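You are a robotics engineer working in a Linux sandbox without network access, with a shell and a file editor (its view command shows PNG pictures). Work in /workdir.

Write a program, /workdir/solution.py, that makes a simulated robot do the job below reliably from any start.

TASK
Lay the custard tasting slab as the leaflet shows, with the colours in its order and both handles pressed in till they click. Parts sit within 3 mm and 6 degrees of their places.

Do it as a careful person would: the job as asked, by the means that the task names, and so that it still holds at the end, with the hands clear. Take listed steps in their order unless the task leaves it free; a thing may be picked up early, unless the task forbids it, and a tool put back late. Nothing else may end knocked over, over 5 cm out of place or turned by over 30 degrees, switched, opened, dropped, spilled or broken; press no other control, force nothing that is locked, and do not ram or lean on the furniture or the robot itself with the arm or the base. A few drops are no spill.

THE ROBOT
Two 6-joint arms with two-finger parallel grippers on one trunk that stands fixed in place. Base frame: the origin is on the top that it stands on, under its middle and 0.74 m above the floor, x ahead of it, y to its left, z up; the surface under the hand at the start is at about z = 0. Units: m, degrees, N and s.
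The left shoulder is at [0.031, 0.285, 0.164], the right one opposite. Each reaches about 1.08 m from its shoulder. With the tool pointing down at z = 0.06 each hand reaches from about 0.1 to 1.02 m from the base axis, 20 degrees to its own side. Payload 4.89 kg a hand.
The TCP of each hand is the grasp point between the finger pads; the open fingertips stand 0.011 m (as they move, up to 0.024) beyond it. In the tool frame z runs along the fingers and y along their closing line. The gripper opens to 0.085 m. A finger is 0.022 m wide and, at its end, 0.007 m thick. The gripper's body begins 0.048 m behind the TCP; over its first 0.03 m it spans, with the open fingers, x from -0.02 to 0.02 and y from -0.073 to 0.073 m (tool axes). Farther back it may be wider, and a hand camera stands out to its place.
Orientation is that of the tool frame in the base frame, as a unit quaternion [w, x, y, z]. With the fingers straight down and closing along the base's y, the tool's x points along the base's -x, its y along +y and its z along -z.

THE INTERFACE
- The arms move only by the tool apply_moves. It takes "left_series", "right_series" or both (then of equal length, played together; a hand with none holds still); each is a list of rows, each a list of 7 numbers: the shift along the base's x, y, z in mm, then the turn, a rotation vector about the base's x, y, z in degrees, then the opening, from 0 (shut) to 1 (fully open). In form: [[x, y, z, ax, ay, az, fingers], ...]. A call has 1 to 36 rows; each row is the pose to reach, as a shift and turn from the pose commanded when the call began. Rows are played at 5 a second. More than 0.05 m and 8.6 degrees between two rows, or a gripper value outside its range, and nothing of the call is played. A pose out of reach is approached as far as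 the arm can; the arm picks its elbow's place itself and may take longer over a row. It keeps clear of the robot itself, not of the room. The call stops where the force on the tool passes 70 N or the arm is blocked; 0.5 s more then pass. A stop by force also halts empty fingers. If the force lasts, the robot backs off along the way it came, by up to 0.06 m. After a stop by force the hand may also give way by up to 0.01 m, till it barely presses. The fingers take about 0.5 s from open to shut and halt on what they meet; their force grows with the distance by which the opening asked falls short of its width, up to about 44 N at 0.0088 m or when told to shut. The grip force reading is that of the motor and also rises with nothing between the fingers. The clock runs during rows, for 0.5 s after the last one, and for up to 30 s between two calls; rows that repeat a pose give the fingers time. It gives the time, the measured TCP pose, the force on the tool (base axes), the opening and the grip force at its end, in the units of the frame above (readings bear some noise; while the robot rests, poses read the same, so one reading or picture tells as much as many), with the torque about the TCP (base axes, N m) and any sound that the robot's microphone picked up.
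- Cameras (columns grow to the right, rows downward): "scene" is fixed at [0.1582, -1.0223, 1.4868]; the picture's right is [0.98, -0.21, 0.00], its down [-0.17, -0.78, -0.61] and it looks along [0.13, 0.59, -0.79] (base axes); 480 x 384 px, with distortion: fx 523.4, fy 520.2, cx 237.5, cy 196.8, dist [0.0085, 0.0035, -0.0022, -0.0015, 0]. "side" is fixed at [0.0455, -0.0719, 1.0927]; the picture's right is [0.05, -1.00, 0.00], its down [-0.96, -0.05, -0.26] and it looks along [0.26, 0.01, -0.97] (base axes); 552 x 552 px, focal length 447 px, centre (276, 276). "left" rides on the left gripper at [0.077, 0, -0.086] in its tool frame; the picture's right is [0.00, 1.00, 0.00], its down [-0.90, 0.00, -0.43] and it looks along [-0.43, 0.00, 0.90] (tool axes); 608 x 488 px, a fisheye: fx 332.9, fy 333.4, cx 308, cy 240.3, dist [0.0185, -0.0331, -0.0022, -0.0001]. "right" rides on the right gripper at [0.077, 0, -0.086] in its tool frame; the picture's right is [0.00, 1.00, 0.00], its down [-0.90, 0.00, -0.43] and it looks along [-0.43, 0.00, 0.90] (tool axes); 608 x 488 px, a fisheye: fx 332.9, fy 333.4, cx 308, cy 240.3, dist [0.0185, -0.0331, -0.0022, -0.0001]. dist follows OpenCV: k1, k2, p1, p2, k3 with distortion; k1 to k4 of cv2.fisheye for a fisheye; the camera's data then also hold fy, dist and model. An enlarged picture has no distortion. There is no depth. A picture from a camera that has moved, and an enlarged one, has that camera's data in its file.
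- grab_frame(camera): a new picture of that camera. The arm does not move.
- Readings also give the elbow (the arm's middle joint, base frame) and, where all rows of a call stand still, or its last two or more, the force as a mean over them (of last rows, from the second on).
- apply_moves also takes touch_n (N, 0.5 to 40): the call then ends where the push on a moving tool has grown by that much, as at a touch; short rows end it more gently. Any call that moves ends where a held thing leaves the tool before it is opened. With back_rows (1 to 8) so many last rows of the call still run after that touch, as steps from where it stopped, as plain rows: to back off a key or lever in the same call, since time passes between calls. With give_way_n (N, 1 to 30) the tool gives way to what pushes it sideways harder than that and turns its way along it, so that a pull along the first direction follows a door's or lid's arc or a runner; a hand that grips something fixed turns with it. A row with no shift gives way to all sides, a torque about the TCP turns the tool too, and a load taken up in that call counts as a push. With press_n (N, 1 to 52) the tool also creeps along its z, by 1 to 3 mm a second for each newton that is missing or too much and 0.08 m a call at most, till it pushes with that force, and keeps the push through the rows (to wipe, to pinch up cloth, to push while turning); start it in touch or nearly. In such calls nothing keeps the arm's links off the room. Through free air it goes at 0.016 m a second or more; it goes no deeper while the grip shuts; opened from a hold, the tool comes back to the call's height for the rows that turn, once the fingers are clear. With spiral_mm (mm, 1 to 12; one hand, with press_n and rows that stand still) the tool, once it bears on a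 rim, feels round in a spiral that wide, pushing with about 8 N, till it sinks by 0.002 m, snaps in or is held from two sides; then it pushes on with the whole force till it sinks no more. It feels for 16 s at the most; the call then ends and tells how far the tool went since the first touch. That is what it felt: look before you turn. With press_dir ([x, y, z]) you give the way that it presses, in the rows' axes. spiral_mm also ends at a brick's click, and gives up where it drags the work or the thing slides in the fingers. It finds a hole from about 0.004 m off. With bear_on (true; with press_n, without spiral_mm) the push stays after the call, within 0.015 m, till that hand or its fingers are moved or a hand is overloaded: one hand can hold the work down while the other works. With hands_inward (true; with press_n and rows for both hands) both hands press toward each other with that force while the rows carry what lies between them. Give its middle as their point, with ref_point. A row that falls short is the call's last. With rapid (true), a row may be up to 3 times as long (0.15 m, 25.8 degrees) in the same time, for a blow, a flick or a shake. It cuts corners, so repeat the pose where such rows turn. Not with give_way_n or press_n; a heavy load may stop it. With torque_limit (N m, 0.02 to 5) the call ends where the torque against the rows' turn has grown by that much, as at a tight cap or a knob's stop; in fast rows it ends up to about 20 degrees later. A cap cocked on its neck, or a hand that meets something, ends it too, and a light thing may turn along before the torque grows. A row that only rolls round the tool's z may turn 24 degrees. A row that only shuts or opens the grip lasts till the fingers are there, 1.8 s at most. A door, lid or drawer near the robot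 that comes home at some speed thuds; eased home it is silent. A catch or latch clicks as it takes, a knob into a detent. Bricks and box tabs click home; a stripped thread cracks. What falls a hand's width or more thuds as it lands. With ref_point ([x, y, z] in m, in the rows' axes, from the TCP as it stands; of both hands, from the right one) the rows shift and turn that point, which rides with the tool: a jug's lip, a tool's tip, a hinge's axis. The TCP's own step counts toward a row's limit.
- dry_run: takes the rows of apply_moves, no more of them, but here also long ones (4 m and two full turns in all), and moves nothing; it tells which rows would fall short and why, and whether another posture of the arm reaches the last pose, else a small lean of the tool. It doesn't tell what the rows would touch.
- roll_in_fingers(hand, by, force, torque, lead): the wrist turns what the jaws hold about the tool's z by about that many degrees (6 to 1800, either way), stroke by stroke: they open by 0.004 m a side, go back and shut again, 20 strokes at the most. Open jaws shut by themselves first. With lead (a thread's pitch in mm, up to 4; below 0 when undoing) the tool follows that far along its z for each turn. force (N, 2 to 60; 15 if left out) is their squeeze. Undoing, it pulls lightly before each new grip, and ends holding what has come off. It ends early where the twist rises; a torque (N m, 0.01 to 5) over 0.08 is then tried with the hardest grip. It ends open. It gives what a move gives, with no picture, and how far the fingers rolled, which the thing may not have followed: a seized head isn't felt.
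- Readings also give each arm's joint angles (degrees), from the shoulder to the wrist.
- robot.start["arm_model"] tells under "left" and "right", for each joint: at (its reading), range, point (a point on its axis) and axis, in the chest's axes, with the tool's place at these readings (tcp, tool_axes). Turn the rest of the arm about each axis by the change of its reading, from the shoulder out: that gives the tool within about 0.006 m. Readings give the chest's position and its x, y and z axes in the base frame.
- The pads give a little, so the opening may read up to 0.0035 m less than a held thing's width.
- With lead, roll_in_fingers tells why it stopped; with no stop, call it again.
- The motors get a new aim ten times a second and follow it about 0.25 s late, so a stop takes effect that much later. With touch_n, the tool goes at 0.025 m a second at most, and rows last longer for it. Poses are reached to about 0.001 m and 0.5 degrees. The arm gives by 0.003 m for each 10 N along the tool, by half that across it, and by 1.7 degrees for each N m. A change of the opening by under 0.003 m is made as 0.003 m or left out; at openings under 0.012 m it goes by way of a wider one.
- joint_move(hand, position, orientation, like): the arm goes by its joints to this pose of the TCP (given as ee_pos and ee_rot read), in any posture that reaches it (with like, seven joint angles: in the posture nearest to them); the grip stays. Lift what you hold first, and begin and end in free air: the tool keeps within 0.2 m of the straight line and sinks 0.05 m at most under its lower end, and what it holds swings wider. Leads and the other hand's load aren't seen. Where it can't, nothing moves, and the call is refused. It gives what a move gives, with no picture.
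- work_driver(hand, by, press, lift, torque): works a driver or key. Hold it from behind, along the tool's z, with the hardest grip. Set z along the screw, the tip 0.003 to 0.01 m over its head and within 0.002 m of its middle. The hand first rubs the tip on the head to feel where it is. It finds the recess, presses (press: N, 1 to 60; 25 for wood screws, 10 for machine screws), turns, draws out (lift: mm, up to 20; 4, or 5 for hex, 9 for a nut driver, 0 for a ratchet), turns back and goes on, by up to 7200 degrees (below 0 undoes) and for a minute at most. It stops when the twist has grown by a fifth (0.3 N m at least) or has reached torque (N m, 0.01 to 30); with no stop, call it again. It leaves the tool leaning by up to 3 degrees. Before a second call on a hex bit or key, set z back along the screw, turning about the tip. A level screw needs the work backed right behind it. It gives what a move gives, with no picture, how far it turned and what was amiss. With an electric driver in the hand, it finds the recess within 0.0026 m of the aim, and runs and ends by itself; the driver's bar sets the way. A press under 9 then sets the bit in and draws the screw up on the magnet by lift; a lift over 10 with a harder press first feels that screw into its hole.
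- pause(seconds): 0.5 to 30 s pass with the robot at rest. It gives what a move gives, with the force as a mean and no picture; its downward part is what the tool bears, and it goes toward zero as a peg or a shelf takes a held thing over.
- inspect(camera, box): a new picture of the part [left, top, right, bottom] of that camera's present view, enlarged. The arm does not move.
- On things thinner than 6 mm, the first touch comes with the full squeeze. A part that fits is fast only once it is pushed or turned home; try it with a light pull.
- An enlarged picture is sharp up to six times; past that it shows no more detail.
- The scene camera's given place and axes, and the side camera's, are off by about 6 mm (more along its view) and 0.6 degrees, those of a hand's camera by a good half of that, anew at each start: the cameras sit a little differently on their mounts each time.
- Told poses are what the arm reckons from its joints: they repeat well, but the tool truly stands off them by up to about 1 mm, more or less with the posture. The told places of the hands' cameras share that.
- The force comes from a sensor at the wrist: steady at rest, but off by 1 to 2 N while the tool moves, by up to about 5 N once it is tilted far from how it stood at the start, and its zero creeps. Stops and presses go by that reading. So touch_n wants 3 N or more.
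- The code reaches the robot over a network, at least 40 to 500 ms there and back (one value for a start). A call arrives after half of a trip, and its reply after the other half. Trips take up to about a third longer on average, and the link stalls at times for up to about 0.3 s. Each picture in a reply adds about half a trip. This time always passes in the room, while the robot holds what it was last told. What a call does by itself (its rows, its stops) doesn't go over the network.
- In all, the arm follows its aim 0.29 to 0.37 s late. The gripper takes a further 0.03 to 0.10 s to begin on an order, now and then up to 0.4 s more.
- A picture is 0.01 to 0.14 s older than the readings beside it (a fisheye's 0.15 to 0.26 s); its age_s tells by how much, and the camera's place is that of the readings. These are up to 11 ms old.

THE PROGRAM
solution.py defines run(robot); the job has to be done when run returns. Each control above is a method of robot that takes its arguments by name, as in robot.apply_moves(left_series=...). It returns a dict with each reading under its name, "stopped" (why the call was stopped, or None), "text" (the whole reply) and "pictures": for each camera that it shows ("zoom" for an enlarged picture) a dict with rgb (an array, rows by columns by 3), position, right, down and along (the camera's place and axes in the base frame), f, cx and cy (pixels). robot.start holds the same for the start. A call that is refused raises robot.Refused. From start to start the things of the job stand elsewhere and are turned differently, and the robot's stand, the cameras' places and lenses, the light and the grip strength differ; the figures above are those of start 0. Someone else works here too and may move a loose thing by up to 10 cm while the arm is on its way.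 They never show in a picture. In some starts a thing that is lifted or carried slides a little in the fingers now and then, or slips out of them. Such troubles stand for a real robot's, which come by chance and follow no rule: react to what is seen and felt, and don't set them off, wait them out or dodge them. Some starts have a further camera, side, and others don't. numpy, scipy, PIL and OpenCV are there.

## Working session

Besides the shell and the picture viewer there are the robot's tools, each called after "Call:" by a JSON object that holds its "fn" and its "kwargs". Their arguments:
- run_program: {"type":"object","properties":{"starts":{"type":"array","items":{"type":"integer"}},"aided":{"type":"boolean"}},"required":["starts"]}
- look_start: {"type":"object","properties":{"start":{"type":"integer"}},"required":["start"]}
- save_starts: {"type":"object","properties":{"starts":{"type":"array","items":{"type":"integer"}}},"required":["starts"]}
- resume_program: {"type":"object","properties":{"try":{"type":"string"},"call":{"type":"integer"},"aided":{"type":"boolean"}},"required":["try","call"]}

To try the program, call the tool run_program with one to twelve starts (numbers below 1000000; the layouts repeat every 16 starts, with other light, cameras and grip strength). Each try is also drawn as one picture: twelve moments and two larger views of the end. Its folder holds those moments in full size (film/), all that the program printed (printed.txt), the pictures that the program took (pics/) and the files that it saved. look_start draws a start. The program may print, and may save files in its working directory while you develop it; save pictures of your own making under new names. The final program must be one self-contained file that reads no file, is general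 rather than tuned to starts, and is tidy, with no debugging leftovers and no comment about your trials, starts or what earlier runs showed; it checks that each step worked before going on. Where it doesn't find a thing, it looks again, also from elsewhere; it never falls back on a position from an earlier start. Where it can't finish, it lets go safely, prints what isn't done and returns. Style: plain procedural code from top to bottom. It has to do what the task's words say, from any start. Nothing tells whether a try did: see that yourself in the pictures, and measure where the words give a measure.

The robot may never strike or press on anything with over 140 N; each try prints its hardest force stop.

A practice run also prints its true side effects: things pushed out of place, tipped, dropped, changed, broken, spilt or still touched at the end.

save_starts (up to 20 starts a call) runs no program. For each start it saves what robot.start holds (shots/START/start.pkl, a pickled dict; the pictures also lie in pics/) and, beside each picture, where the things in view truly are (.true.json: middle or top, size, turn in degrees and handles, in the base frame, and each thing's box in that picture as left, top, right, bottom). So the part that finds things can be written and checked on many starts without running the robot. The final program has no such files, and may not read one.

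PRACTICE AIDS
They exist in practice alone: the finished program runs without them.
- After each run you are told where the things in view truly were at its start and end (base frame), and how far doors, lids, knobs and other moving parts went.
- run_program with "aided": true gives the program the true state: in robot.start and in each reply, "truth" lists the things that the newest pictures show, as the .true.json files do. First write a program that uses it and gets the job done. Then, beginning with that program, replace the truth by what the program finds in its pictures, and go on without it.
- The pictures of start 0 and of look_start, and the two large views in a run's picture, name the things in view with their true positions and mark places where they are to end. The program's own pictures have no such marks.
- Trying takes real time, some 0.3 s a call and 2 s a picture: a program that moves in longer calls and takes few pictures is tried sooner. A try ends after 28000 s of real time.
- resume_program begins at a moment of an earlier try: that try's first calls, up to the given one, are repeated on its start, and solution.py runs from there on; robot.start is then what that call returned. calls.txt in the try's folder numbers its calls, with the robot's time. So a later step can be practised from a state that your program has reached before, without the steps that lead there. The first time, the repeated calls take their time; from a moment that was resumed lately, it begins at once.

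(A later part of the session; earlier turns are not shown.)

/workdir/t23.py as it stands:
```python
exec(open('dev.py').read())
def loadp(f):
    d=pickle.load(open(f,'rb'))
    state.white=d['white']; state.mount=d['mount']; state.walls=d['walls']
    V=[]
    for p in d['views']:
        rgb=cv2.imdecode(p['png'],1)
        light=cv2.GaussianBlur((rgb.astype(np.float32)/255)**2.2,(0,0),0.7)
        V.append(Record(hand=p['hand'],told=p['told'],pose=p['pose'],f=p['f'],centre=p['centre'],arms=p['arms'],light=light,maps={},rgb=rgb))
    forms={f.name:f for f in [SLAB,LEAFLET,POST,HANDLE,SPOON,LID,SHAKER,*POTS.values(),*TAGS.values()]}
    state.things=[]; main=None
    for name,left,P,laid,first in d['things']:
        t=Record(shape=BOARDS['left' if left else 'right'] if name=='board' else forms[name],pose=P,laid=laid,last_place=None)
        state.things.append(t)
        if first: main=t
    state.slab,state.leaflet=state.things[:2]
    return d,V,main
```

```bash
cd /workdir && cat src/h_look.py src/i_plan.py
```

```text
# ---------------------------------------------------------------- looking

def look(hand, target, radius):
    """An enlarged picture of a ball round the target, from where the hand is."""
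    lens, local = state.robot.start['pictures'][hand], apply(inverse(tool(hand) @ CAMERA), target)
    size = np.array(lens['rgb'].shape[1::-1])
    half = min(lens['f'] * np.arctan(radius / np.linalg.norm(local)), size[1] / 2)
    centre = (lens['cx'], lens['cy']) + lens['f'] * np.radians(angle(local, Z)) * unit(local[:2])
    centre = np.clip(centre, half, size - half)
    reply = state.robot.inspect(camera=hand, box=[int(edge) for edge in (*(centre - half), *(centre + half))])
    return make_view(hand, reply['pictures']['zoom'], {h: present(h, loaded=False) for h in HANDS})


def bearing(tilt, azimuth):
    return turn(Z, azimuth) @ turn(Y, tilt)


def viewpoint(hand, target, distance, drawback, others, heading=None):
    """The tool's pose for a look at the target; drawback rates the directions to look from.

    Others are stances of the other arm to keep clear of; the first is the one that it has meanwhile.
    """
    points, now, best = surroundings(), stance(hand, present(hand).joints, FULL_GAP), (np.inf, None)
    bearings = [bearing(tilt, azimuth) for tilt in (0, 15, 25, 35, 45, 55, 65) for azimuth in range(0, 360, 15 if tilt else 360)]
    for cost, B in sorted(((drawback(B[:3, 2]), B) for B in bearings), key=lambda entry: entry[0]):
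        choices = []
        for scale, spin in itertools.product((1, 0.85, 1.2), range(0, 360, 30)) if cost < best[0] else ():
            T = pose(target) @ B @ shift(z=distance * scale) @ turn(Z, spin) @ turn(X, 170) @ inverse(CAMERA)
            arm = reach(hand, T, FULL_GAP) if angle(T[:3, 2], -Z) < 60 else None
            if arm:
                effort = np.abs(arm.joints - now.joints).max() / 300 if heading is None else angle(T[:3, 1], turn(Z, heading)[:3, 1]) / 60
                choices.append((cost + effort + 3 * abs(scale - 1) + (angle(T[:3, 2], -Z) / 70) ** 2, arm))
        for total, arm in sorted(choices, key=lambda entry: entry[0]):
            if (total < best[0] and arm_room(arm, points) > 0.005 and underside(arm.pose, arm.boxes) > TRANSIT
                    and hand_room(points, arm.pose, arm.boxes, 0.04) > 0.03 and all(arms_apart(arm, other) > 0.025 for other in others)):
                total += 4 * (route(now, arm, others[0], FULL_GAP, None, tries=0) is None)
                best = min(best, (total, arm.pose), key=lambda entry: entry[0])
    if best[1] is None:
        raise Mishap(f'the {hand} hand finds no place to look from')
    return best[1]


def look_from(hand, target, radius, distance, tilt=0, azimuth=0, heading=None):
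    """Goes as near to that side of the target as the arm can, and takes a picture."""
    other = present(OTHER[hand]) if OTHER[hand] in state.holds else stance(OTHER[hand], PARKED, FULL_GAP)
    T = viewpoint(hand, target, distance, lambda line: (angle(line, bearing(tilt, azimuth)[:3, 2]) / 12) ** 2, [other], heading)
    make_room(hand, [T])
    travel(hand, T)
    return look(hand, target, radius)


def middle(thing):
    return apply(thing.pose, thing.shape.middle)


def lose(thing):
    """Forgets a thing's pose, but for where it was last."""
    if thing.pose is not None:
        thing.last_place, thing.pose = middle(thing), None


def survey(hand, centre, radius, wanted):
    """Looks at a part of the table from all round, checks the things known there and seeks the wanted ones."""
    centre = np.array([*centre[:2], 0.02])
    views = [look_from(hand, centre, 1.2 * radius, 0.2 + radius)]
    views += [look_from(hand, centre, radius, 0.17 + radius, 35, azimuth * SIDE[hand]) for azimuth in (80, 170, -100, -10)]
    doubted = []
    for thing in [thing for thing in state.things if thing.pose is not None and not thing.laid]:
        if thing.shape.kind == 'board' and np.linalg.norm(middle(thing) - centre) < 0.25:
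            T, support = fit(thing, views, thing.pose, ON_TABLE, (12, 4))
        elif thing.shape.loose and sightings(thing, views, thing.pose) > 2:
            T, support = fit(thing, views, thing.pose, springs(2, 4), (4,))
        else:
            continue
        dev_log('recheck', thing.shape.name, support, *difference(thing.pose, T))  # dev
        if support > (0.7 if thing.shape.loose else 0.55):
            thing.pose = T
        else:
            doubted.append((thing, thing.pose))
            lose(thing)
    sought = [thing for thing in state.things if any(thing is other for other in wanted + [thing for thing, _ in doubted])]
    for _, alike in itertools.groupby(sought, lambda thing: id(thing.shape)):
        find(list(alike), views)
    for thing, T in doubted:
        thing.pose = T if thing.pose is None and not (thing.shape.loose and clashes(thing.shape, T)) else thing.pose
    dev_views('survey', views, state.things)  # dev


def search(things):
    """Looks for lost things, first where they were last and then all over the table, until one of them is found."""
    spots = [thing.last_place for thing in things if thing.last_place is not None][:1]
    spots += sorted(block((0.27, 0.45), (-0.4, -0.2, 0, 0.22, 0.44), [0]), key=lambda spot: np.linalg.norm(spot - spots[0]) if spots else 0)
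    for spot in spots:
        survey('left' if spot[1] > 0.03 else 'right', spot, 0.16, things)
        if any(thing.pose is not None for thing in things):
            return
    raise Mishap(f'no {things[0].shape.name} was found')


def register(view, spot):
    """Moves the view so that the slab round the spot lies where it is known to be, and gives that correction."""
    slab = state.slab
    T, support = fit(slab, [view], slab.pose, springs(2, 0.25), (3,), apply(inverse(slab.pose), spot))
    dev_log('register', view.hand, support, apply(T @ inverse(slab.pose), spot) - spot, difference(slab.pose, T)[1])  # dev
    if support < 0.5:
        slab.doubted = True
        raise Mishap('the slab is not where it was')
    correction = slab.pose @ inverse(T)
    view.pose = correction @ view.pose
    return correction


def read_leaflet(hand):
    """Finds the leaflet at the back of the table and gives the order of the flavours."""
    for y, distance, tilt in ((0.03, 0.42, 45), (-0.08, 0.46, 35), (0.14, 0.46, 35), (0.03, 0.5, 55)):
        view = look_from(hand, np.array([0.6, y, 0.12]), 0.27, distance, tilt, 180, heading=0)
        find_leaflet(state.leaflet, view)
        order = state.leaflet.pose is not None and read_order(view, state.leaflet)
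        dev_views('leaflet', [view], [state.leaflet])  # dev
        if order:
            return order
    raise Mishap('the leaflet could not be read')


def find_slab(hand):
    """Finds the slab, with what is laid on it, and fits the hand's camera to it."""
    slab, before = state.slab, state.slab.pose
    for spot in ((0.37, 0.03), (0.33, -0.1), (0.33, 0.16), (0.27, 0.03)):
        view = look_from(hand, np.array([*spot, 0.02]), 0.26, 0.42, heading=0)
        slab.pose = None
        if hand not in state.white:
            take_white(hand, [view], slab)
        find([slab], [view])
        if slab.pose is None:
            continue
        views = [view] + [look_from(hand, slab.pose[:3, 3], 0.17, 0.3, tilt, azimuth * SIDE[hand], heading)
                          for tilt, azimuth, heading in ((25, 90, 90), (35, 180, 0), (25, -60, -90))]
        for _ in range(2):
            share = calibrate(hand, views, slab)
            ways = [fit(slab, views, slab.pose @ turn(Z, yaw), springs((2, 2, 0.2), (0.05, 0.05, 1)), (2,)) for yaw in (0, 180)]
            slab.pose, support = max(ways, key=lambda way: way[1])
            dev_log('calibrate', hand, share, [w[1] for w in ways], slab.pose[:3, 3], *difference(np.eye(4), state.mount[hand]))  # dev
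        dev_views('slab', views, [slab])  # dev
        if share > 0.7 and support > 0.7:
            take_white(hand, views, slab)
            for thing in state.things:
                if thing.laid:
                    thing.pose = slab.pose @ inverse(before) @ thing.pose
            slab.doubted = False
            return
        state.mount[hand] = np.eye(4)
    slab.pose = before
    raise Mishap('the slab was not found')


# ---------------------------------------------------------------- choosing grips
# Every choice has a cost; one that cannot be done is None.

HANDING_OVER = 2.5
ALL_ROUND = range(0, 360, 15)
SLANTS = range(-45, 46, 15)


def leaning(poses):
    """The cost of the tool's tilt; a tilt along the closing line counts more."""
    tilt, roll = np.degrees([np.arccos(np.clip(-poses[..., 2, 2], -1, 1)), np.arcsin(np.clip(np.abs(poses[..., 2, 1]), 0, 1))])
    return np.where((tilt < 63) & (roll < 33), (tilt / 45) ** 2 + (roll / 25) ** 2, np.inf)


def grips(thing, poses):
    """The grips on a thing that keep the hand upright enough when the thing has one of these poses."""
    found, kind = [], thing.shape.kind

    def pinch(point, width, depths, leans, cost=0, axes=UPRIGHT, rolls=None, rod=False, final=True):
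        # The fingertips reach so deep beyond the point; the hand rolls about the axes' z and leans away from it.
        point, up = np.multiply(point, MM), (poses[0] @ axes)[2]
        rolls = rolls or np.add(ALL_ROUND, np.degrees(np.arctan2(up[1], up[0])))
        bases = np.array([pose(point) @ axes @ turn(Z, roll) for roll in rolls])
        for (rank, depth), lean in itertools.product(enumerate(depths), leans):
            tools = bases @ turn(Y, lean) @ DOWN @ shift(z=depth * MM - fingertip(width * MM))
            rolls_about = axes[:3, 2] * (rod and 50 < lean % 180 < 130)
            found.extend(Record(pose=G, point=point, width=width * MM, rod=rolls_about, final=final, cost=cost + 0.2 * rank,
                                shallow=kind == 'tag' and depth < 3, fits=None)
                         for G in tools[np.isfinite(leaning(poses[:, None] @ tools).min(0))])

    if kind == 'pot':
        pinch((0, 0, 30), 56.2, [15], SLANTS)
        pinch((0, 0, 12), 52.5, [10], range(60, 301, 15), 1, final=False)
    elif kind == 'lid':
        pinch((0, 0, 24.5), 16, [7, 4], SLANTS)
        pinch((0, 0, 7.5), 56, [5, 2], ALL_ROUND, 1, final=False)
    elif kind == 'shaker':
        for z in (44, 30, 16):
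            pinch((0, 0, z), 32.6, [12, 7], ALL_ROUND, (44 - z) / 150)
    elif kind == 'tag':
        for x in (0, -13, 13):
            pinch((x, 0, 28), 3, [9, 4], SLANTS, abs(x) / 25, rolls=(0, 180))
            pinch((x, 0, 10), 3, [8, 3], range(60, 301, 15), 0.5, rolls=(0, 180), final=False)
            pinch((x, 0, 18), 35.2, [7, 3, 1, 0], (0, 180), 1.3, turn(X, 90), (0, 180), final=False)
        for z in (18, 11, 25):
            pinch((0, 0, z), 43.6, [7, 3, 1, 0], (0, 180), 1 + abs(z - 18) / 50, turn(X, 90), (90, 270), final=False)
    elif kind == 'spoon':
        for z in (0, -12, -22, -26, -44):
            pinch((0, 0, z), 8.8, [6, 3], ALL_ROUND, abs(z + 12) / 100, rod=True)
    else:
        for slant in (0, -10, 10, -20, 20, -30, 30):
            depths = (np.array([9, 6, 4.2, 3.2]) - 11 * np.sin(np.radians(abs(slant)))) / np.cos(np.radians(slant))
            for y in (0, -10, 10, -19, 19):
                pinch((0, y, 0), 9, depths, (90 + slant, 270 + slant), abs(y) / 60, turn(X, 90), rod=True, final=abs(y) <= 10)
            for y in (-40, 40):
                pinch((0, y, -20), 9, depths, (90 + slant, 270 + slant), 1, rod=True, final=False)
    return found


def openings(grip):
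    return [max(grip.width + spare, 13 * MM) for spare in (16 * MM, 8 * MM)]


def fits(grip, thing):
    """Whether only the pads meet the thing."""
    if grip.fits is None:
        grip.fits = all(box_distances(thing.shape.skin, grip.pose, gripper(gap)).min() > 0.2 * MM
                        for gap in (grip.width + 3 * MM, *openings(grip)))
    return grip.fits


def cheapest(choices, least_costs, evaluate, enough=20):
    """Nearly the best of the choices, which are evaluated in the order of a cost that each has at least."""
    found = []
    for index in np.argsort(least_costs):
        if least_costs[index] >= min((choice.cost for choice in found), default=np.inf) - 0.15 or len(found) == enough:
            break
        found += filter(None, [evaluate(choices[index])])
    return min(found, key=lambda choice: choice.cost, default=None)


def stretch(hand, position):
    return (np.linalg.norm(position - shoulder(hand)) / 0.9) ** 2


def access(hand, T, grip, scene):
    """The cost of working the fingers at a pose among the things, and how wide to open them."""
    key = hand, grip.width, tuple(T[:3].round(4).ravel())
    if key in scene.known:
        return scene.known[key]
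    scene.known[key], arms = None, []
    backed = T @ shift(z=-BACK_OFF)
    for A in (T, backed, risen(backed, gripper(FULL_GAP)), shift(z=TRANSIT) @ T):
        arms.append(reach(hand, A, openings(grip)[0]))
        if arms[-1] is None or np.abs(arms[-1].joints - arms[0].joints).max() > 50 or arm_room(arms[-1], scene.points) < 0:
            return None
    if hand_room(scene.near, T, gripper(grip.width), MM) < 0.1 * MM:
        return None
    room, gap = max((min(hand_room(scene.near, T @ shift(z=-2 * MM), gripper(gap), 0.008), (gap - grip.width) / 2) + gap / 50, gap)
                    for gap in openings(grip))
    room -= gap / 50
    if room < 1.5 * MM or any(hand_room(scene.points, arm.pose, arm.boxes, 0.01) < 4 * MM for arm in arms[1:]):
        return None
    apart = min(arms_apart(arm, stance(OTHER[hand], PARKED, FULL_GAP)) for arm in arms[::2])
    if apart < 3 * MM:
        return None
    margin = min(np.minimum(arm.joints - JOINT_LOW, JOINT_HIGH - arm.joints).min() for arm in arms)
    cost = leaning(T) + stretch(hand, T[:3, 3]) + (2 * MM / room) ** 2 + 1 / (1 + margin) + 2 * MM / apart + (arms[0].joints[5] / 400) ** 2
    scene.known[key] = Record(cost=cost, gap=gap)
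    return scene.known[key]


def scene_round(position, thing):
    points = surroundings(thing)
    return Record(points=above(points, 0.03), near=points[np.linalg.norm(points - position, axis=1) < 0.2], known={})


def seats(job):
    """The poses in which a thing is in the job's place."""
    return np.array([state.slab.pose @ job.place @ turn(Z, yaw) for yaw in job.yaws])


def destination(thing, job):
    """What stands round the job's place, its seats, and the grips with which the thing might be set down there."""
    goals = seats(job)
    there = scene_round(goals[0, :3, 3], thing)
    there.goals, there.grips = goals, [grip for grip in grips(thing, goals[:1]) if grip.final]
    there.least_costs = placing_leans(there.grips, goals) + [grip.cost for grip in there.grips]
    return there


def placing(hand, grip, there):
    """The best way to set a thing down with a grip."""
    def evaluate(goal):
        way = access(hand, goal @ grip.pose, grip, there)
        return way and Record(cost=way.cost, gap=way.gap, goal=goal)

    least = leaning(there.goals @ grip.pose) + stretch(hand, there.goals[0, :3, 3])
    return cheapest(there.goals, least, evaluate) if grip.final else None


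def placing_leans(choices, goals):
    poses = np.array([grip.pose for grip in choices])
    return np.where([grip.final for grip in choices], leaning(goals[:, None] @ poses).min(0), np.inf)


def meeting_poses(giver, held, grip):
    """Poses in the air for a thing that one hand holds and the other is to take."""
    a, b = held.pose[:3, 2], grip.pose[:3, 2]
    between = pose(axes=np.array([unit(cross(b - a, a + b)), unit(b - a), unit(a + b)]).T)
    for x, y, yaw, pitch in itertools.product((0.24, 0.31), (0, -0.08, 0.08), (0, -25, 25), (0, -20, 20)):
        yield shift(x, y, 0.16) @ turn(Y, pitch) @ turn(Z, yaw + 180 * (giver == 'right')) @ DOWN @ inverse(between)


def can_meet(giver, held, grip, T, points):
    arms = [reach(hand, T @ G @ shift(z=-back), FULL_GAP if back else width) for back in (0, 0.1)
            for hand, G, width in ((giver, held.pose, held.width), (OTHER[giver], grip.pose, grip.width))]
    return (all(arms) and max(np.abs(arms[k].joints - arms[k + 2].joints).max() for k in (0, 1)) < 50
            and all(arm_room(arm, points) > 0.01 and hand_room(points, arm.pose, arm.boxes, 0.03) > 0.02 for arm in arms)
            and arms_apart(*arms[:2]) > 2 * MM)


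def handing_over(giver, held, thing, there, near=None):
    """The best way to pass a thing to the other hand; with near, just where it is and with a grip much like that one."""
    def evaluate(grip):
        room = min(hands_apart(held.pose, gripper(a), grip.pose, gripper(b))
                   for a, b in ((held.width, openings(grip)[0]), (openings(held)[1], grip.width)))
        way = room > 3 * MM and fits(grip, thing) and placing(OTHER[giver], grip, there)
        for T in () if not way else [thing.pose] if near else meeting_poses(giver, held, grip):
            if can_meet(giver, held, grip, T, there.points):
                return Record(cost=HANDING_OVER + grip.cost + way.cost + (3 * MM / room) ** 2, grip=grip, pose=T)
        return None

    poses = np.array([grip.pose for grip in there.grips])
    suited = np.abs(poses[:, :3, 2] @ held.pose[:3, 2]) < np.cos(np.radians(55))
    if near:
        suited &= (poses[:, :3, :3] * near.pose[:3, :3]).sum(1).min(1) > np.cos(np.radians(35))
    pads = box_points(np.eye(4), gripper(there.grips[0].width)[[0, 4]], LATTICE)[0][::3]
    pads = pads @ poses[suited, :3, :3].transpose(0, 2, 1) + poses[suited, None, :3, 3]
    rooms = np.zeros(len(poses))
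    rooms[suited] = box_distances(pads.reshape(-1, 3), held.pose, gripper(held.width)).reshape(pads.shape[:2]).min(1)
    least = HANDING_OVER + there.least_costs + stretch(OTHER[giver], there.goals[0, :3, 3]) + (3 * MM / np.maximum(rooms, MM)) ** 2
    return cheapest(there.grips, np.where(rooms > 3 * MM, least, np.inf), evaluate, 5)


def plan_pick(thing, job):
    """The best hand and grip to pick a thing up with, so that it gets to its place with or without a hand-over."""
    choices, here, there = grips(thing, thing.pose[None]), scene_round(middle(thing), thing), destination(thing, job)

    def evaluate(choice):
        hand, grip, direct = choice
        first = fits(grip, thing) and access(hand, thing.pose @ grip.pose, grip, here)
        then = first and (placing(hand, grip, there) if direct else handing_over(hand, grip, thing, there))
        return then and Record(cost=grip.cost + first.cost + then.cost, hand=hand, grip=grip, gap=first.gap)

    if not choices:
        return None
    picking = leaning(thing.pose @ np.array([grip.pose for grip in choices])) + [grip.cost for grip in choices]
    direct, passed = placing_leans(choices, there.goals), np.full(len(choices), HANDING_OVER + 0.3)
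    least = [picking + stretch(hand, middle(thing)) + then + stretch(placer, there.goals[0, :3, 3])
             for hand in HANDS for then, placer in ((direct, hand), (passed, OTHER[hand]))]
    ways = [(hand, grip, is_direct) for hand in HANDS for is_direct in (True, False) for grip in choices]
    return cheapest(ways, np.concatenate(least), evaluate)
```

```bash
cd /workdir && cat src/f_room.py src/g_motion.py src/z_dev.py src/x_drop.py
```

```text
# ---------------------------------------------------------------- room to move

TRANSIT, BACK_OFF = 0.09, 0.05
PARKED = np.array([15, -25, 65, 40, 90, 0])
TRUNK = np.linspace((0.01, 0, 0.03), (-0.2, 0, 0.9), 25)


def surroundings(left_out=None):
    """Points on all that stands about, from the lowest to the highest."""
    absent = [left_out] + [hold.thing for hold in state.holds.values()]
    points = np.vstack([apply(thing.pose, thing.shape.skin) for thing in state.things
                        if thing.pose is not None and not any(thing is other for other in absent)])
    points = points[points[:, 2] > 2 * MM]
    return points[np.argsort(points[:, 2])]


def above(points, height):
    return points[np.searchsorted(points[:, 2], height):]


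def underside(T, boxes):
    corners, radii = box_points(T, boxes)
    return (corners[:, 2] - radii).min()


def risen(T, boxes):
    """The pose, raised if need be so that the hand passes over any loose part."""
    return shift(z=max(0, TRANSIT - underside(T, boxes))) @ T


def hand_room(points, T, boxes, enough=0.02):
    """How far a hand is from the points and from the table, up to what is enough."""
    height = underside(T, boxes)
    points = above(points, height - enough)
    low, high = (boxes[:, :3] - boxes[:, 6:]).min(0), (boxes[:, 3:6] + boxes[:, 6:]).max(0)
    near = (np.abs((points - T[:3, 3]) @ T[:3, :3] - (low + high) / 2) < (high - low) / 2 + enough).all(1)
    return box_distances(points[near], T, boxes).min(initial=min(height, enough))


def arm_room(arm, points):
    """The room that an arm has to spare from the walls, the trunk, the things and itself."""
    corners, radii = box_points(arm.pose, arm.boxes)
    centres, radii = np.vstack([corners, arm.balls]), np.append(radii, np.full(len(arm.balls), LINK_RADIUS))
    wrist = arm.balls[-5:]
    return min((state.walls - centres[:, :2] - radii[:, None]).min(), (cdist(TRUNK, centres) - radii).min() - 0.055,
               cdist(wrist, above(points, wrist[:, 2].min() - 0.1)).min(initial=wrist[:, 2].min()) - LINK_RADIUS - 0.01,
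               box_distances(arm.balls[:11], arm.pose, arm.boxes).min() - 0.092)


def hands_apart(A, a_boxes, B, b_boxes):
    sides = ((*box_points(A, a_boxes, LATTICE), B, b_boxes), (*box_points(B, b_boxes, LATTICE), A, a_boxes))
    return min((box_distances(points, T, boxes) - radii).min() for points, radii, T, boxes in sides)


def arms_apart(a, b):
    """The room between two arms; their links are given 2 cm more than their hands."""
    links = min(cdist(a.balls, b.balls).min() - LINK_RADIUS, box_distances(a.balls, b.pose, b.boxes).min(),
                box_distances(b.balls, a.pose, a.boxes).min()) - LINK_RADIUS - 0.02
    return links if links > 0.2 else min(links, hands_apart(a.pose, a.boxes, b.pose, b.boxes))


def rows_through(hand, corners):
    """Joint angles along straight legs in joint space, as far apart as rows may be."""
    rows = []
    for first, last in zip(corners, corners[1:]):
        shares = np.linspace(0, 1, 25)
        poses = [forward(hand, first + share * (last - first))[0] for share in shares]
        steps = [max(np.linalg.norm(offset) / 0.036, np.linalg.norm(rotation) / 6.5) + 1e-6
                 for offset, rotation in map(difference, poses, poses[1:])]
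        run = np.append(0, np.cumsum(steps))
        rows += [first + share * (last - first) for share in np.interp(np.linspace(0, run[-1], int(run[-1]) + 2)[1:], run, shares)]
    return rows


def route(first, last, other, gap, load, tries=80):
    """Tool poses that take an arm from one stance to another, clear of everything; None if no way is found."""
    hand, points = first.hand, surroundings()

    def spare(arm):
        return np.array([arm_room(arm, points), hand_room(points, arm.pose, arm.boxes) - 0.018,
                         underside(arm.pose, arm.boxes) - TRANSIT + 0.01, arms_apart(arm, other) - 0.02,
                         0 if load is None else (max(angle(end.pose[:3, 2], -Z) for end in (first, last)) + 10
                                                 - angle(arm.pose[:3, 2], -Z)) * MM])

    ends = [(arm.pose[:3, 3], spare(arm)) for arm in (first, last)]

    def is_clear(arm):
        needed = [np.minimum(0, room + 0.15 * max(0, np.linalg.norm(arm.pose[:3, 3] - at) - 0.03)) for at, room in ends]
        return (spare(arm) > np.minimum(*needed) - 2 * MM).all()

    def detours():
        yield []
        for height in (0.04, 0.1, 0.18):
            yield [reach(hand, shift(z=height) @ arm.pose, gap) for arm in (first, last)]
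        for spread in np.linspace(0.03, 0.15, tries):
            middle = forward(hand, first.joints + rng.uniform(0.2, 0.8) * (last.joints - first.joints))[0]
            yield [reach(hand, displaced(middle, rng.normal((0, 0, spread), spread), rng.normal(0, 80 * spread, 3)), gap, load)]
        yield [stance(hand, PARKED, gap, load)]

    for detour in detours():
        if all(arm and is_clear(arm) for arm in detour):
            arms = [stance(hand, joints, gap, load) for joints in rows_through(hand, [arm.joints for arm in (first, *detour, last)])]
            if all(map(is_clear, arms)):
                return [arm.pose for arm in arms]
    return None


# ---------------------------------------------------------------- moving the arms
# state.holds tells for each hand that holds a thing how it does so: its pose is that of the tool in the thing's frame.

def tool(hand):
    w, x, y, z = state.reply[hand + '_ee_rot']
    return pose(state.reply[hand + '_ee_pos'], Rotation.from_quat([x, y, z, w]).as_matrix())


def opening(hand):
    return round(state.reply[hand + '_grip_width'], 4)


def load(hand):
    hold = state.holds.get(hand)
    return apply(inverse(hold.pose), hold.thing.shape.corners) if hold else None


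def present(hand, loaded=True):
    joints = solve(hand, tool(hand))
    if joints is None:
        joints = np.delete(state.reply[hand + '_joint angles'], 2)
    return stance(hand, joints, opening(hand), load(hand) if loaded else None)


def has_hold(hand, width):
    return -max(1.6 * MM, min(width / 4, 5 * MM)) < opening(hand) - width < 3 * MM


def send(hand, moves, **options):
    """Plays shifts and turns as one call, and keeps track of what the hands hold."""
    rows = [[*map(float, offset / MM), *map(float, rotation), state.gaps[hand] / FULL_GAP] for offset, rotation in moves]
    try:
        state.reply = state.robot.apply_moves(**{hand + '_series': rows}, **options)
    except state.robot.Refused as refusal:
        raise Mishap(f'a move was refused: {refusal}') from None
    dev_reply(hand, rows, options)  # dev
    state.clicks += 'snap' in state.reply['text'] or 'click' in state.reply['text']
    for holder, hold in list(state.holds.items()):
        hold.thing.pose = tool(holder) @ inverse(hold.pose)
        if not has_hold(holder, hold.width):
            del state.holds[holder]
            lose(hold.thing)
            raise Mishap(f'the {hold.thing.shape.name} slipped out')


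def play(hand, poses, **options):
    """Moves the tool through the poses, and tells whether a touch ended the move."""
    while poses:
        moves = list(itertools.takewhile(lambda move: np.linalg.norm(move[1]) < 150, (difference(tool(hand), T) for T in poses[:36])))
        send(hand, moves, **options)
        if state.reply['stopped'] and 'touch_n' in options:
            return True
        offset, rotation = difference(tool(hand), poses[len(moves) - 1])
        if state.reply['stopped'] or np.linalg.norm(offset) > 0.012 or np.linalg.norm(rotation) > 4:
            raise Mishap(f'the {hand} arm did not get through: {state.reply["stopped"] or "it fell short"}')
        poses = poses[len(moves):]
    return False


def glide(hand, T, step=0.02, **options):
    """Moves the tool along a straight line, and tells whether a touch ended the move."""
    start = tool(hand)
    offset, rotation = difference(start, T)
    count = int(max(np.linalg.norm(offset) / step, np.linalg.norm(rotation) / 4)) + 1
    return play(hand, [displaced(start, offset * k / count, rotation * k / count) for k in range(1, count + 1)], **options)


def approach(hand, T):
    """Moves the tool slowly along a line that ought to be free."""
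    if glide(hand, T, 0.006, touch_n=6) and np.linalg.norm(difference(tool(hand), T)[0]) > 2 * MM:
        raise Mishap(f'the {hand} hand touched something on its way')


def settle(hand, T):
    for _ in range(3):
        offset, rotation = difference(tool(hand), T)
        if np.linalg.norm(offset) > 0.35 * MM or np.linalg.norm(rotation) > 0.3:
            glide(hand, T)


def set_fingers(hand, gap):
    state.gaps[hand] = gap
    send(hand, [(np.zeros(3), np.zeros(3))])


def travel(hand, T):
    """Takes the tool to a pose through free air, with an empty hand wide open; the other arm gives way if it must."""
    gap = opening(hand) if hand in state.holds else FULL_GAP
    last = reach(hand, T, gap, load(hand))
    if last is None:
        raise Mishap(f'the {hand} arm cannot reach its goal')
    first = stance(hand, present(hand).joints, gap, load(hand))
    poses = route(first, last, present(OTHER[hand]), gap, load(hand))
    if poses is None and OTHER[hand] not in state.holds and not is_parked(OTHER[hand]) and np.abs(last.joints - PARKED).max() > 1:
        park(OTHER[hand])
        poses = route(first, last, present(OTHER[hand]), gap, load(hand))
    if poses is None:
        raise Mishap(f'the {hand} arm finds no free way')
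    state.gaps[hand] = 0 if hand in state.holds else FULL_GAP
    play(hand, poses + [T, T])


def is_parked(hand):
    return np.abs(present(hand).joints - PARKED).max() < 2


def park(hand):
    if not is_parked(hand):
        travel(hand, forward(hand, PARKED)[0])


def make_room(hand, poses):
    """Parks the other arm if it is near where this one is about to work, or would be shut in by it."""
    other = present(OTHER[hand])
    retreat = [stance(other.hand, joints, FULL_GAP) for joints in np.linspace(other.joints, PARKED, 6)[:-1]]
    arms = filter(None, [reach(hand, T, FULL_GAP, load(hand)) for T in poses])
    if any(arms_apart(arm, other) < 0.03 for arm in arms for other in retreat):
        park(OTHER[hand])


def withdraw(hand):
    """Brings a hand out from among the things: an empty one along its fingers first, then upward."""
    if hand not in state.holds:
        glide(hand, tool(hand) @ shift(z=-BACK_OFF), 0.012)
        glide(hand, risen(tool(hand), gripper(FULL_GAP)))
    else:
        glide(hand, risen(tool(hand), present(hand).boxes), 0.012)


import time as _time
_dev = Record(n=0, t0=_time.time(), file=None)


def _fmt(a):
    if isinstance(a, (list, tuple)):
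        return '(' + ' '.join(map(_fmt, a)) + ')'
    if isinstance(a, np.ndarray):
        return '[' + ' '.join(map(_fmt, a.ravel())) + ']'
    if isinstance(a, (float, np.floating)):
        return '%.4f' % a if abs(a) < 0.1 else '%.3f' % a if abs(a) < 1 else '%.1f' % a
    return str(a)


def dev_log(*a):
    a = list(a)
    for i in range(len(a) - 1):
        if all(isinstance(x, np.ndarray) and x.shape == (3,) for x in a[i:i + 2]) and a[0] not in ('calibrate',):
            a[i] = 'mm[%.1f %.1f %.1f]' % tuple(a[i] * 1000)
            a[i + 1] = 'deg[%.1f %.1f %.1f]' % tuple(a[i + 1])
    with open('log.txt', 'a') as f:
        f.write('%4.0f %4.0f %s\n' % (state.reply['t'], _time.time() - _dev.t0, ' '.join(map(_fmt, a))))


def dev_reply(hand, rows, options):
    r = state.reply
    lines = [l for l in r['text'].split('\n') if not l.startswith(('left_', 'right_', 'chest', 't:', 'truth', 'left joints', 'right joints', 'stopped in', 'head pan'))]
    if r['stopped'] and 'as much as was asked' not in r['stopped']:
        lines.append(r['stopped'])
    if any(lines):
        dev_log('   |', hand, len(rows), ' / '.join(l[:200] for l in lines))


def dev_views(tag, views, things, T=None):
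    import pickle
    _dev.n += 1
    ims = []
    for view in views:
        im = np.uint8(np.clip(view.light, 0, 1) ** (1 / 2.2) * 255)[:, :, ::-1].copy()
        for k, t in enumerate(things):
            P = T if k == 0 and T is not None else t.pose
            if P is None or not (np.abs(project(view, apply(P, t.shape.skin[::20])) - 304) < 304).all(1).any():
                continue
            for u in project(view, outline(view, t, P)[0]):
                if 0 <= u[0] < 607 and 0 <= u[1] < 607:
                    cv2.circle(im, (int(u[0] * 16), int(u[1] * 16)), 11, (255, 0, 255) if 'pink' not in t.shape.name else (255, 255, 0), -1, cv2.LINE_AA, 4)
        ims.append(cv2.resize(im, (608, 608)))
    name = '%03d_%s_%s' % (_dev.n, tag, things[0].shape.name.replace(' ', '_'))
    cv2.imwrite(name + '.jpg', np.hstack(ims), [cv2.IMWRITE_JPEG_QUALITY, 88])
    dump = dict(views=[dict(hand=v.hand, told=v.told, pose=v.pose, f=v.f, centre=v.centre, arms=v.arms, png=v.png) for v in views], T=T, white=state.white, mount=state.mount,
                things=[(t.shape.name, t.shape is BOARDS['left'], t.pose, t.laid, t is things[0]) for t in state.things], walls=state.walls,
                holds={h: {k: v for k, v in vars(x).items() if k != 'thing'} for h, x in state.holds.items()}, tools={h: tool(h) for h in HANDS})
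    pickle.dump(dump, open(name + '.pkl', 'wb'))
    dev_log('   pic', name)


_make_view = make_view


def make_view(hand, picture, arms):
    view = _make_view(hand, picture, arms)
    view.png = cv2.imencode('.webp', picture['rgb'], [cv2.IMWRITE_WEBP_QUALITY, 98])[1]
    return view


# practice only: lets go of things on purpose, to try the recoveries
_drop = Record(left=None, rng=None)
_CHANCE = dict(tag=0.75, spoon=0.5, handle=0.5, lid=0.35, pot=0.25, shaker=0.7)
_play, _lay = play, lay


def play(hand, poses, **options):
    if hand in state.holds and _drop.left is not None and 'touch_n' not in options and len(state.holds) == 1:
        steps = np.cumsum(np.linalg.norm(np.diff([T[:3, 3] for T in [tool(hand), *poses]], axis=0), axis=1))
        if steps[-1] > _drop.left:
            _play(hand, poses[:int(np.searchsorted(steps, _drop.left)) + 1])
            _drop.left = None
            dev_log('DROP', state.holds[hand].thing.shape.name, middle(state.holds[hand].thing))
            try:
                set_fingers(hand, state.holds[hand].width + 0.007)
            finally:
                set_fingers(hand, 0)
        _drop.left -= steps[-1]
    return _play(hand, poses, **options)


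def lay(job):
    if _drop.rng is None:
        _drop.rng = np.random.default_rng(int(abs(state.robot.start['left_ee_pos'][0]) * 1e6))
    r = _drop.rng
    _drop.left = None
    if job.thing is None and r.random() < _CHANCE[job.shape.kind]:
        _drop.left = r.uniform(0.04, 0.2) if r.random() < 0.75 else r.uniform(0.2, 0.5)
    if getattr(job, 'given_up', False):
        return
    try:
        _lay(job)
    except Mishap as mishap:
        dev_log('GIVEN UP', job.name, mishap)
        job.given_up = True
        _drop.left = None
        try:
            clear_away()
            for hand in list(state.holds):
                put_aside(hand)
        except Mishap:
            pass
        if job.thing is not None and job.thing.pose is None:
            job.thing.laid = False


_inspect_slab = inspect_slab


def inspect_slab(jobs):
    _inspect_slab([job for job in jobs if job.thing is not None and job.thing.laid])
```

```bash
cd /workdir && cat lg.sh ed.py && cat t30.py && ls runs | tail -30 && grep -c "" runs/014_start64/log.txt && for r in runs/014_start*; do echo == $r; grep -E "MISHAP|GIVEN" $r/log.txt | grep -v "slipped out" | cut -c11- | sed 's/MISHAP //' | sort | uniq -c | sort -k2 | head -30; done
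```

```text
#!/bin/bash
# lg.sh rundir from [lines]
sed -n "/$2/,\$p" runs/$1/log.txt | grep -E '^ *[0-9]+ +[0-9]+ ' | grep -v -e register -e recheck -e "head pan" | sed -E 's/^ *([0-9]+) +[0-9]+ /\1 /; s/0\.0000/0/g' | awk '/ pic /{printf " <%s>", substr($3,1,3); next} {printf "\n%s", substr($0,1,150)}' | head -${3:-40}; echo
def sub(f,a,b):
    f='/workdir/src/'+f+'.py'; s=open(f).read(); assert s.count(a)==1,(f,a,s.count(a)); open(f,'w').write(s.replace(a,b))
def redef(f,name,new):
    import re
    f='/workdir/src/'+f+'.py'; s=open(f).read()
    m=re.search(r'^def '+name+r'\(.*?(?=^\S|\Z)',s,re.S|re.M); 
    i=m.start(); j=re.search(r'\n(?=[^\s#]|# -----)|\Z',s[i:]).start()+i
    open(f,'w').write(s[:i]+(new.strip('\n')+'\n\n\n' if new else '')+s[j:].lstrip('\n'))
exec(open('t23.py').read())
# usage: run:num[:kind[:radius]] ...  crops round the main thing (or nearest of a kind to xyz)
ims=[]; N=int(sys.argv[1]); cols=int(sys.argv[2])
for a in sys.argv[3:]:
    run,num,*rest=a.split(':'); f=glob.glob(f'runs/{run}/{int(num):03d}_*.pkl')[0]
    d,V,t=loadp(f)
    if d['T'] is not None: t.pose=d['T']
    r=float(rest[0]) if rest else .07
    c=np.array([float(x) for x in rest[1].split(',')]) if len(rest)>1 and rest[1] else middle(t)
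    for k,v in enumerate(V):
        if len(rest)>2 and str(k) not in rest[2]: continue
        im=draw(v,[x for x in state.things if x.pose is not None and (x is t or np.linalg.norm(middle(x)-c)<r+x.shape.radius)],(c,r,N),dot=.6)
        cv2.putText(im,f'{run[-2:]}:{num}',(2,12),0,0.45,(0,0,255),1); ims.append(im)
mont(ims,cols,'v/m.png')
011_start26
011_start27
011_start30
011_start31
011_start33
012_start16
013_start49
013_start50
013_start51
013_start52
013_start53
013_start54
013_start55
013_start56
013_start57
013_start58
013_start59
013_start62
014_start64
014_start65
014_start66
014_start67
014_start68
014_start69
014_start70
014_start71
014_start73
014_start74
014_start76
014_start78
906
== runs/014_start64
      1 GIVEN UP lid at -105 mm no lid was found
      3 lid at -105 mm no grip on the lid is free
      5 lid at -105 mm no lid was found
      1 lid at -105 mm the lid is not where it was
      1 spoon at -115 mm the spoon does not sit right
      1 spoon at -58 mm the spoon cannot be laid as it is held
      1 spoon at -58 mm the spoon has shifted in the hand
      1 spoon at 115 mm the fingers missed the spoon
      3 spoon at 115 mm the spoon does not sit right
      1 spoon at 58 mm the spoon does not sit right
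== runs/014_start65
      1 GIVEN UP spoon at -58 mm no grip on the spoon is free
      1 GIVEN UP spoon at 58 mm no grip on the spoon is free
      1 spoon at -115 mm the spoon does not sit right
      9 spoon at -58 mm no grip on the spoon is free
      9 spoon at 58 mm no grip on the spoon is free
== runs/014_start66
      1 GIVEN UP lid at 35 mm no lid was found
      9 lid at 35 mm no lid was found
      1 spoon at -115 mm the spoon has shifted in the hand
      1 spoon at -58 mm the spoon does not sit right
      1 spoon at -58 mm the spoon has shifted in the hand
      1 spoon at 115 mm the spoon does not sit right
      1 spoon at 58 mm the spoon does not sit right
      1 yellow tag at -105 mm the left hand touched something on its way
== runs/014_start67
      1 GIVEN UP handle at 162 mm no grip on the handle is free
      1 GIVEN UP lid at 105 mm no lid was found
      1 GIVEN UP spoon at -58 mm no grip on the spoon is free
      1 GIVEN UP yellow tag at -105 mm no grip on the yellow tag is free
      1 green tag at 105 mm the green tag is not where it was
      9 handle at 162 mm no grip on the handle is free
      2 lid at 105 mm no grip on the lid is free
      7 lid at 105 mm no lid was found
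      1 pink tag at 35 mm the fingers missed the pink tag
      1 pink tag at 35 mm the left hand touched something on its way
      4 pink tag at 35 mm the pink tag does not go into its place
      1 spoon at -115 mm the spoon is not where it was
      9 spoon at -58 mm no grip on the spoon is free
      1 spoon at 58 mm the spoon has shifted in the hand
      8 yellow tag at -105 mm no grip on the yellow tag is free
      1 yellow tag at -105 mm no yellow tag was found
== runs/014_start68
      1 lid at -35 mm no lid was found
      1 spoon at -115 mm the fingers missed the spoon
      1 spoon at -115 mm the right arm did not get through: stopped in row 6 (left hand): the held thing left the tool; the commanded pose is now the measured one
      1 spoon at -115 mm the slab is not where it was
      2 spoon at -115 mm the spoon does not sit right
      1 spoon at 115 mm the spoon has shifted in the hand
== runs/014_start69
      1 GIVEN UP brown tag at -35 mm no grip on the brown tag is free
      8 brown tag at -35 mm no grip on the brown tag is free
      1 brown tag at -35 mm the fingers missed the brown tag
      2 spoon at -58 mm the spoon does not sit right
== runs/014_start70
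      4 brown tag at -35 mm the fingers missed the brown tag
      1 spoon at -115 mm the spoon does not sit right
      1 spoon at 58 mm the spoon has shifted in the hand
== runs/014_start71
      1 GIVEN UP brown tag at -35 mm no grip on the brown tag is free
      1 GIVEN UP handle at -162 mm no handle was found
      1 GIVEN UP handle at 162 mm the right hand touched something on its way
      1 GIVEN UP spoon at 115 mm no grip on the spoon is free
      9 brown tag at -35 mm no grip on the brown tag is free
      9 handle at -162 mm no handle was found
      2 handle at 162 mm the fingers missed the handle
      7 handle at 162 mm the right hand touched something on its way
      1 shaker at 0 mm the shaker is not where it was
      1 spoon at -115 mm the slab is not where it was
      1 spoon at -115 mm the spoon does not sit right
      1 spoon at -58 mm the spoon has shifted in the hand
      9 spoon at 115 mm no grip on the spoon is free
      2 spoon at 58 mm the spoon is not where it was
== runs/014_start73
      1 GIVEN UP lid at -35 mm no lid was found
      1 GIVEN UP spoon at -58 mm no grip on the spoon is free
      1 brown tag at -35 mm the brown tag does not sit right
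      2 green tag at 105 mm no grip on the green tag is free
      9 lid at -35 mm no lid was found
      1 spoon at -115 mm the spoon has shifted in the hand
      9 spoon at -58 mm no grip on the spoon is free
      1 yellow pot at -105 mm the yellow pot is not where it was
== runs/014_start74
      5 green tag at 105 mm the green tag is not where it was
      1 lid at -35 mm the lid is not where it was
      1 pink tag at 35 mm the pink tag is not where it was
      1 spoon at 115 mm the spoon does not sit right
== runs/014_start76
      1 GIVEN UP spoon at 115 mm no grip on the spoon is free
      1 spoon at -115 mm the left arm did not get through: it fell short
      1 spoon at -115 mm the spoon does not sit right
      1 spoon at -58 mm the spoon has shifted in the hand
      9 spoon at 115 mm no grip on the spoon is free
== runs/014_start78
```

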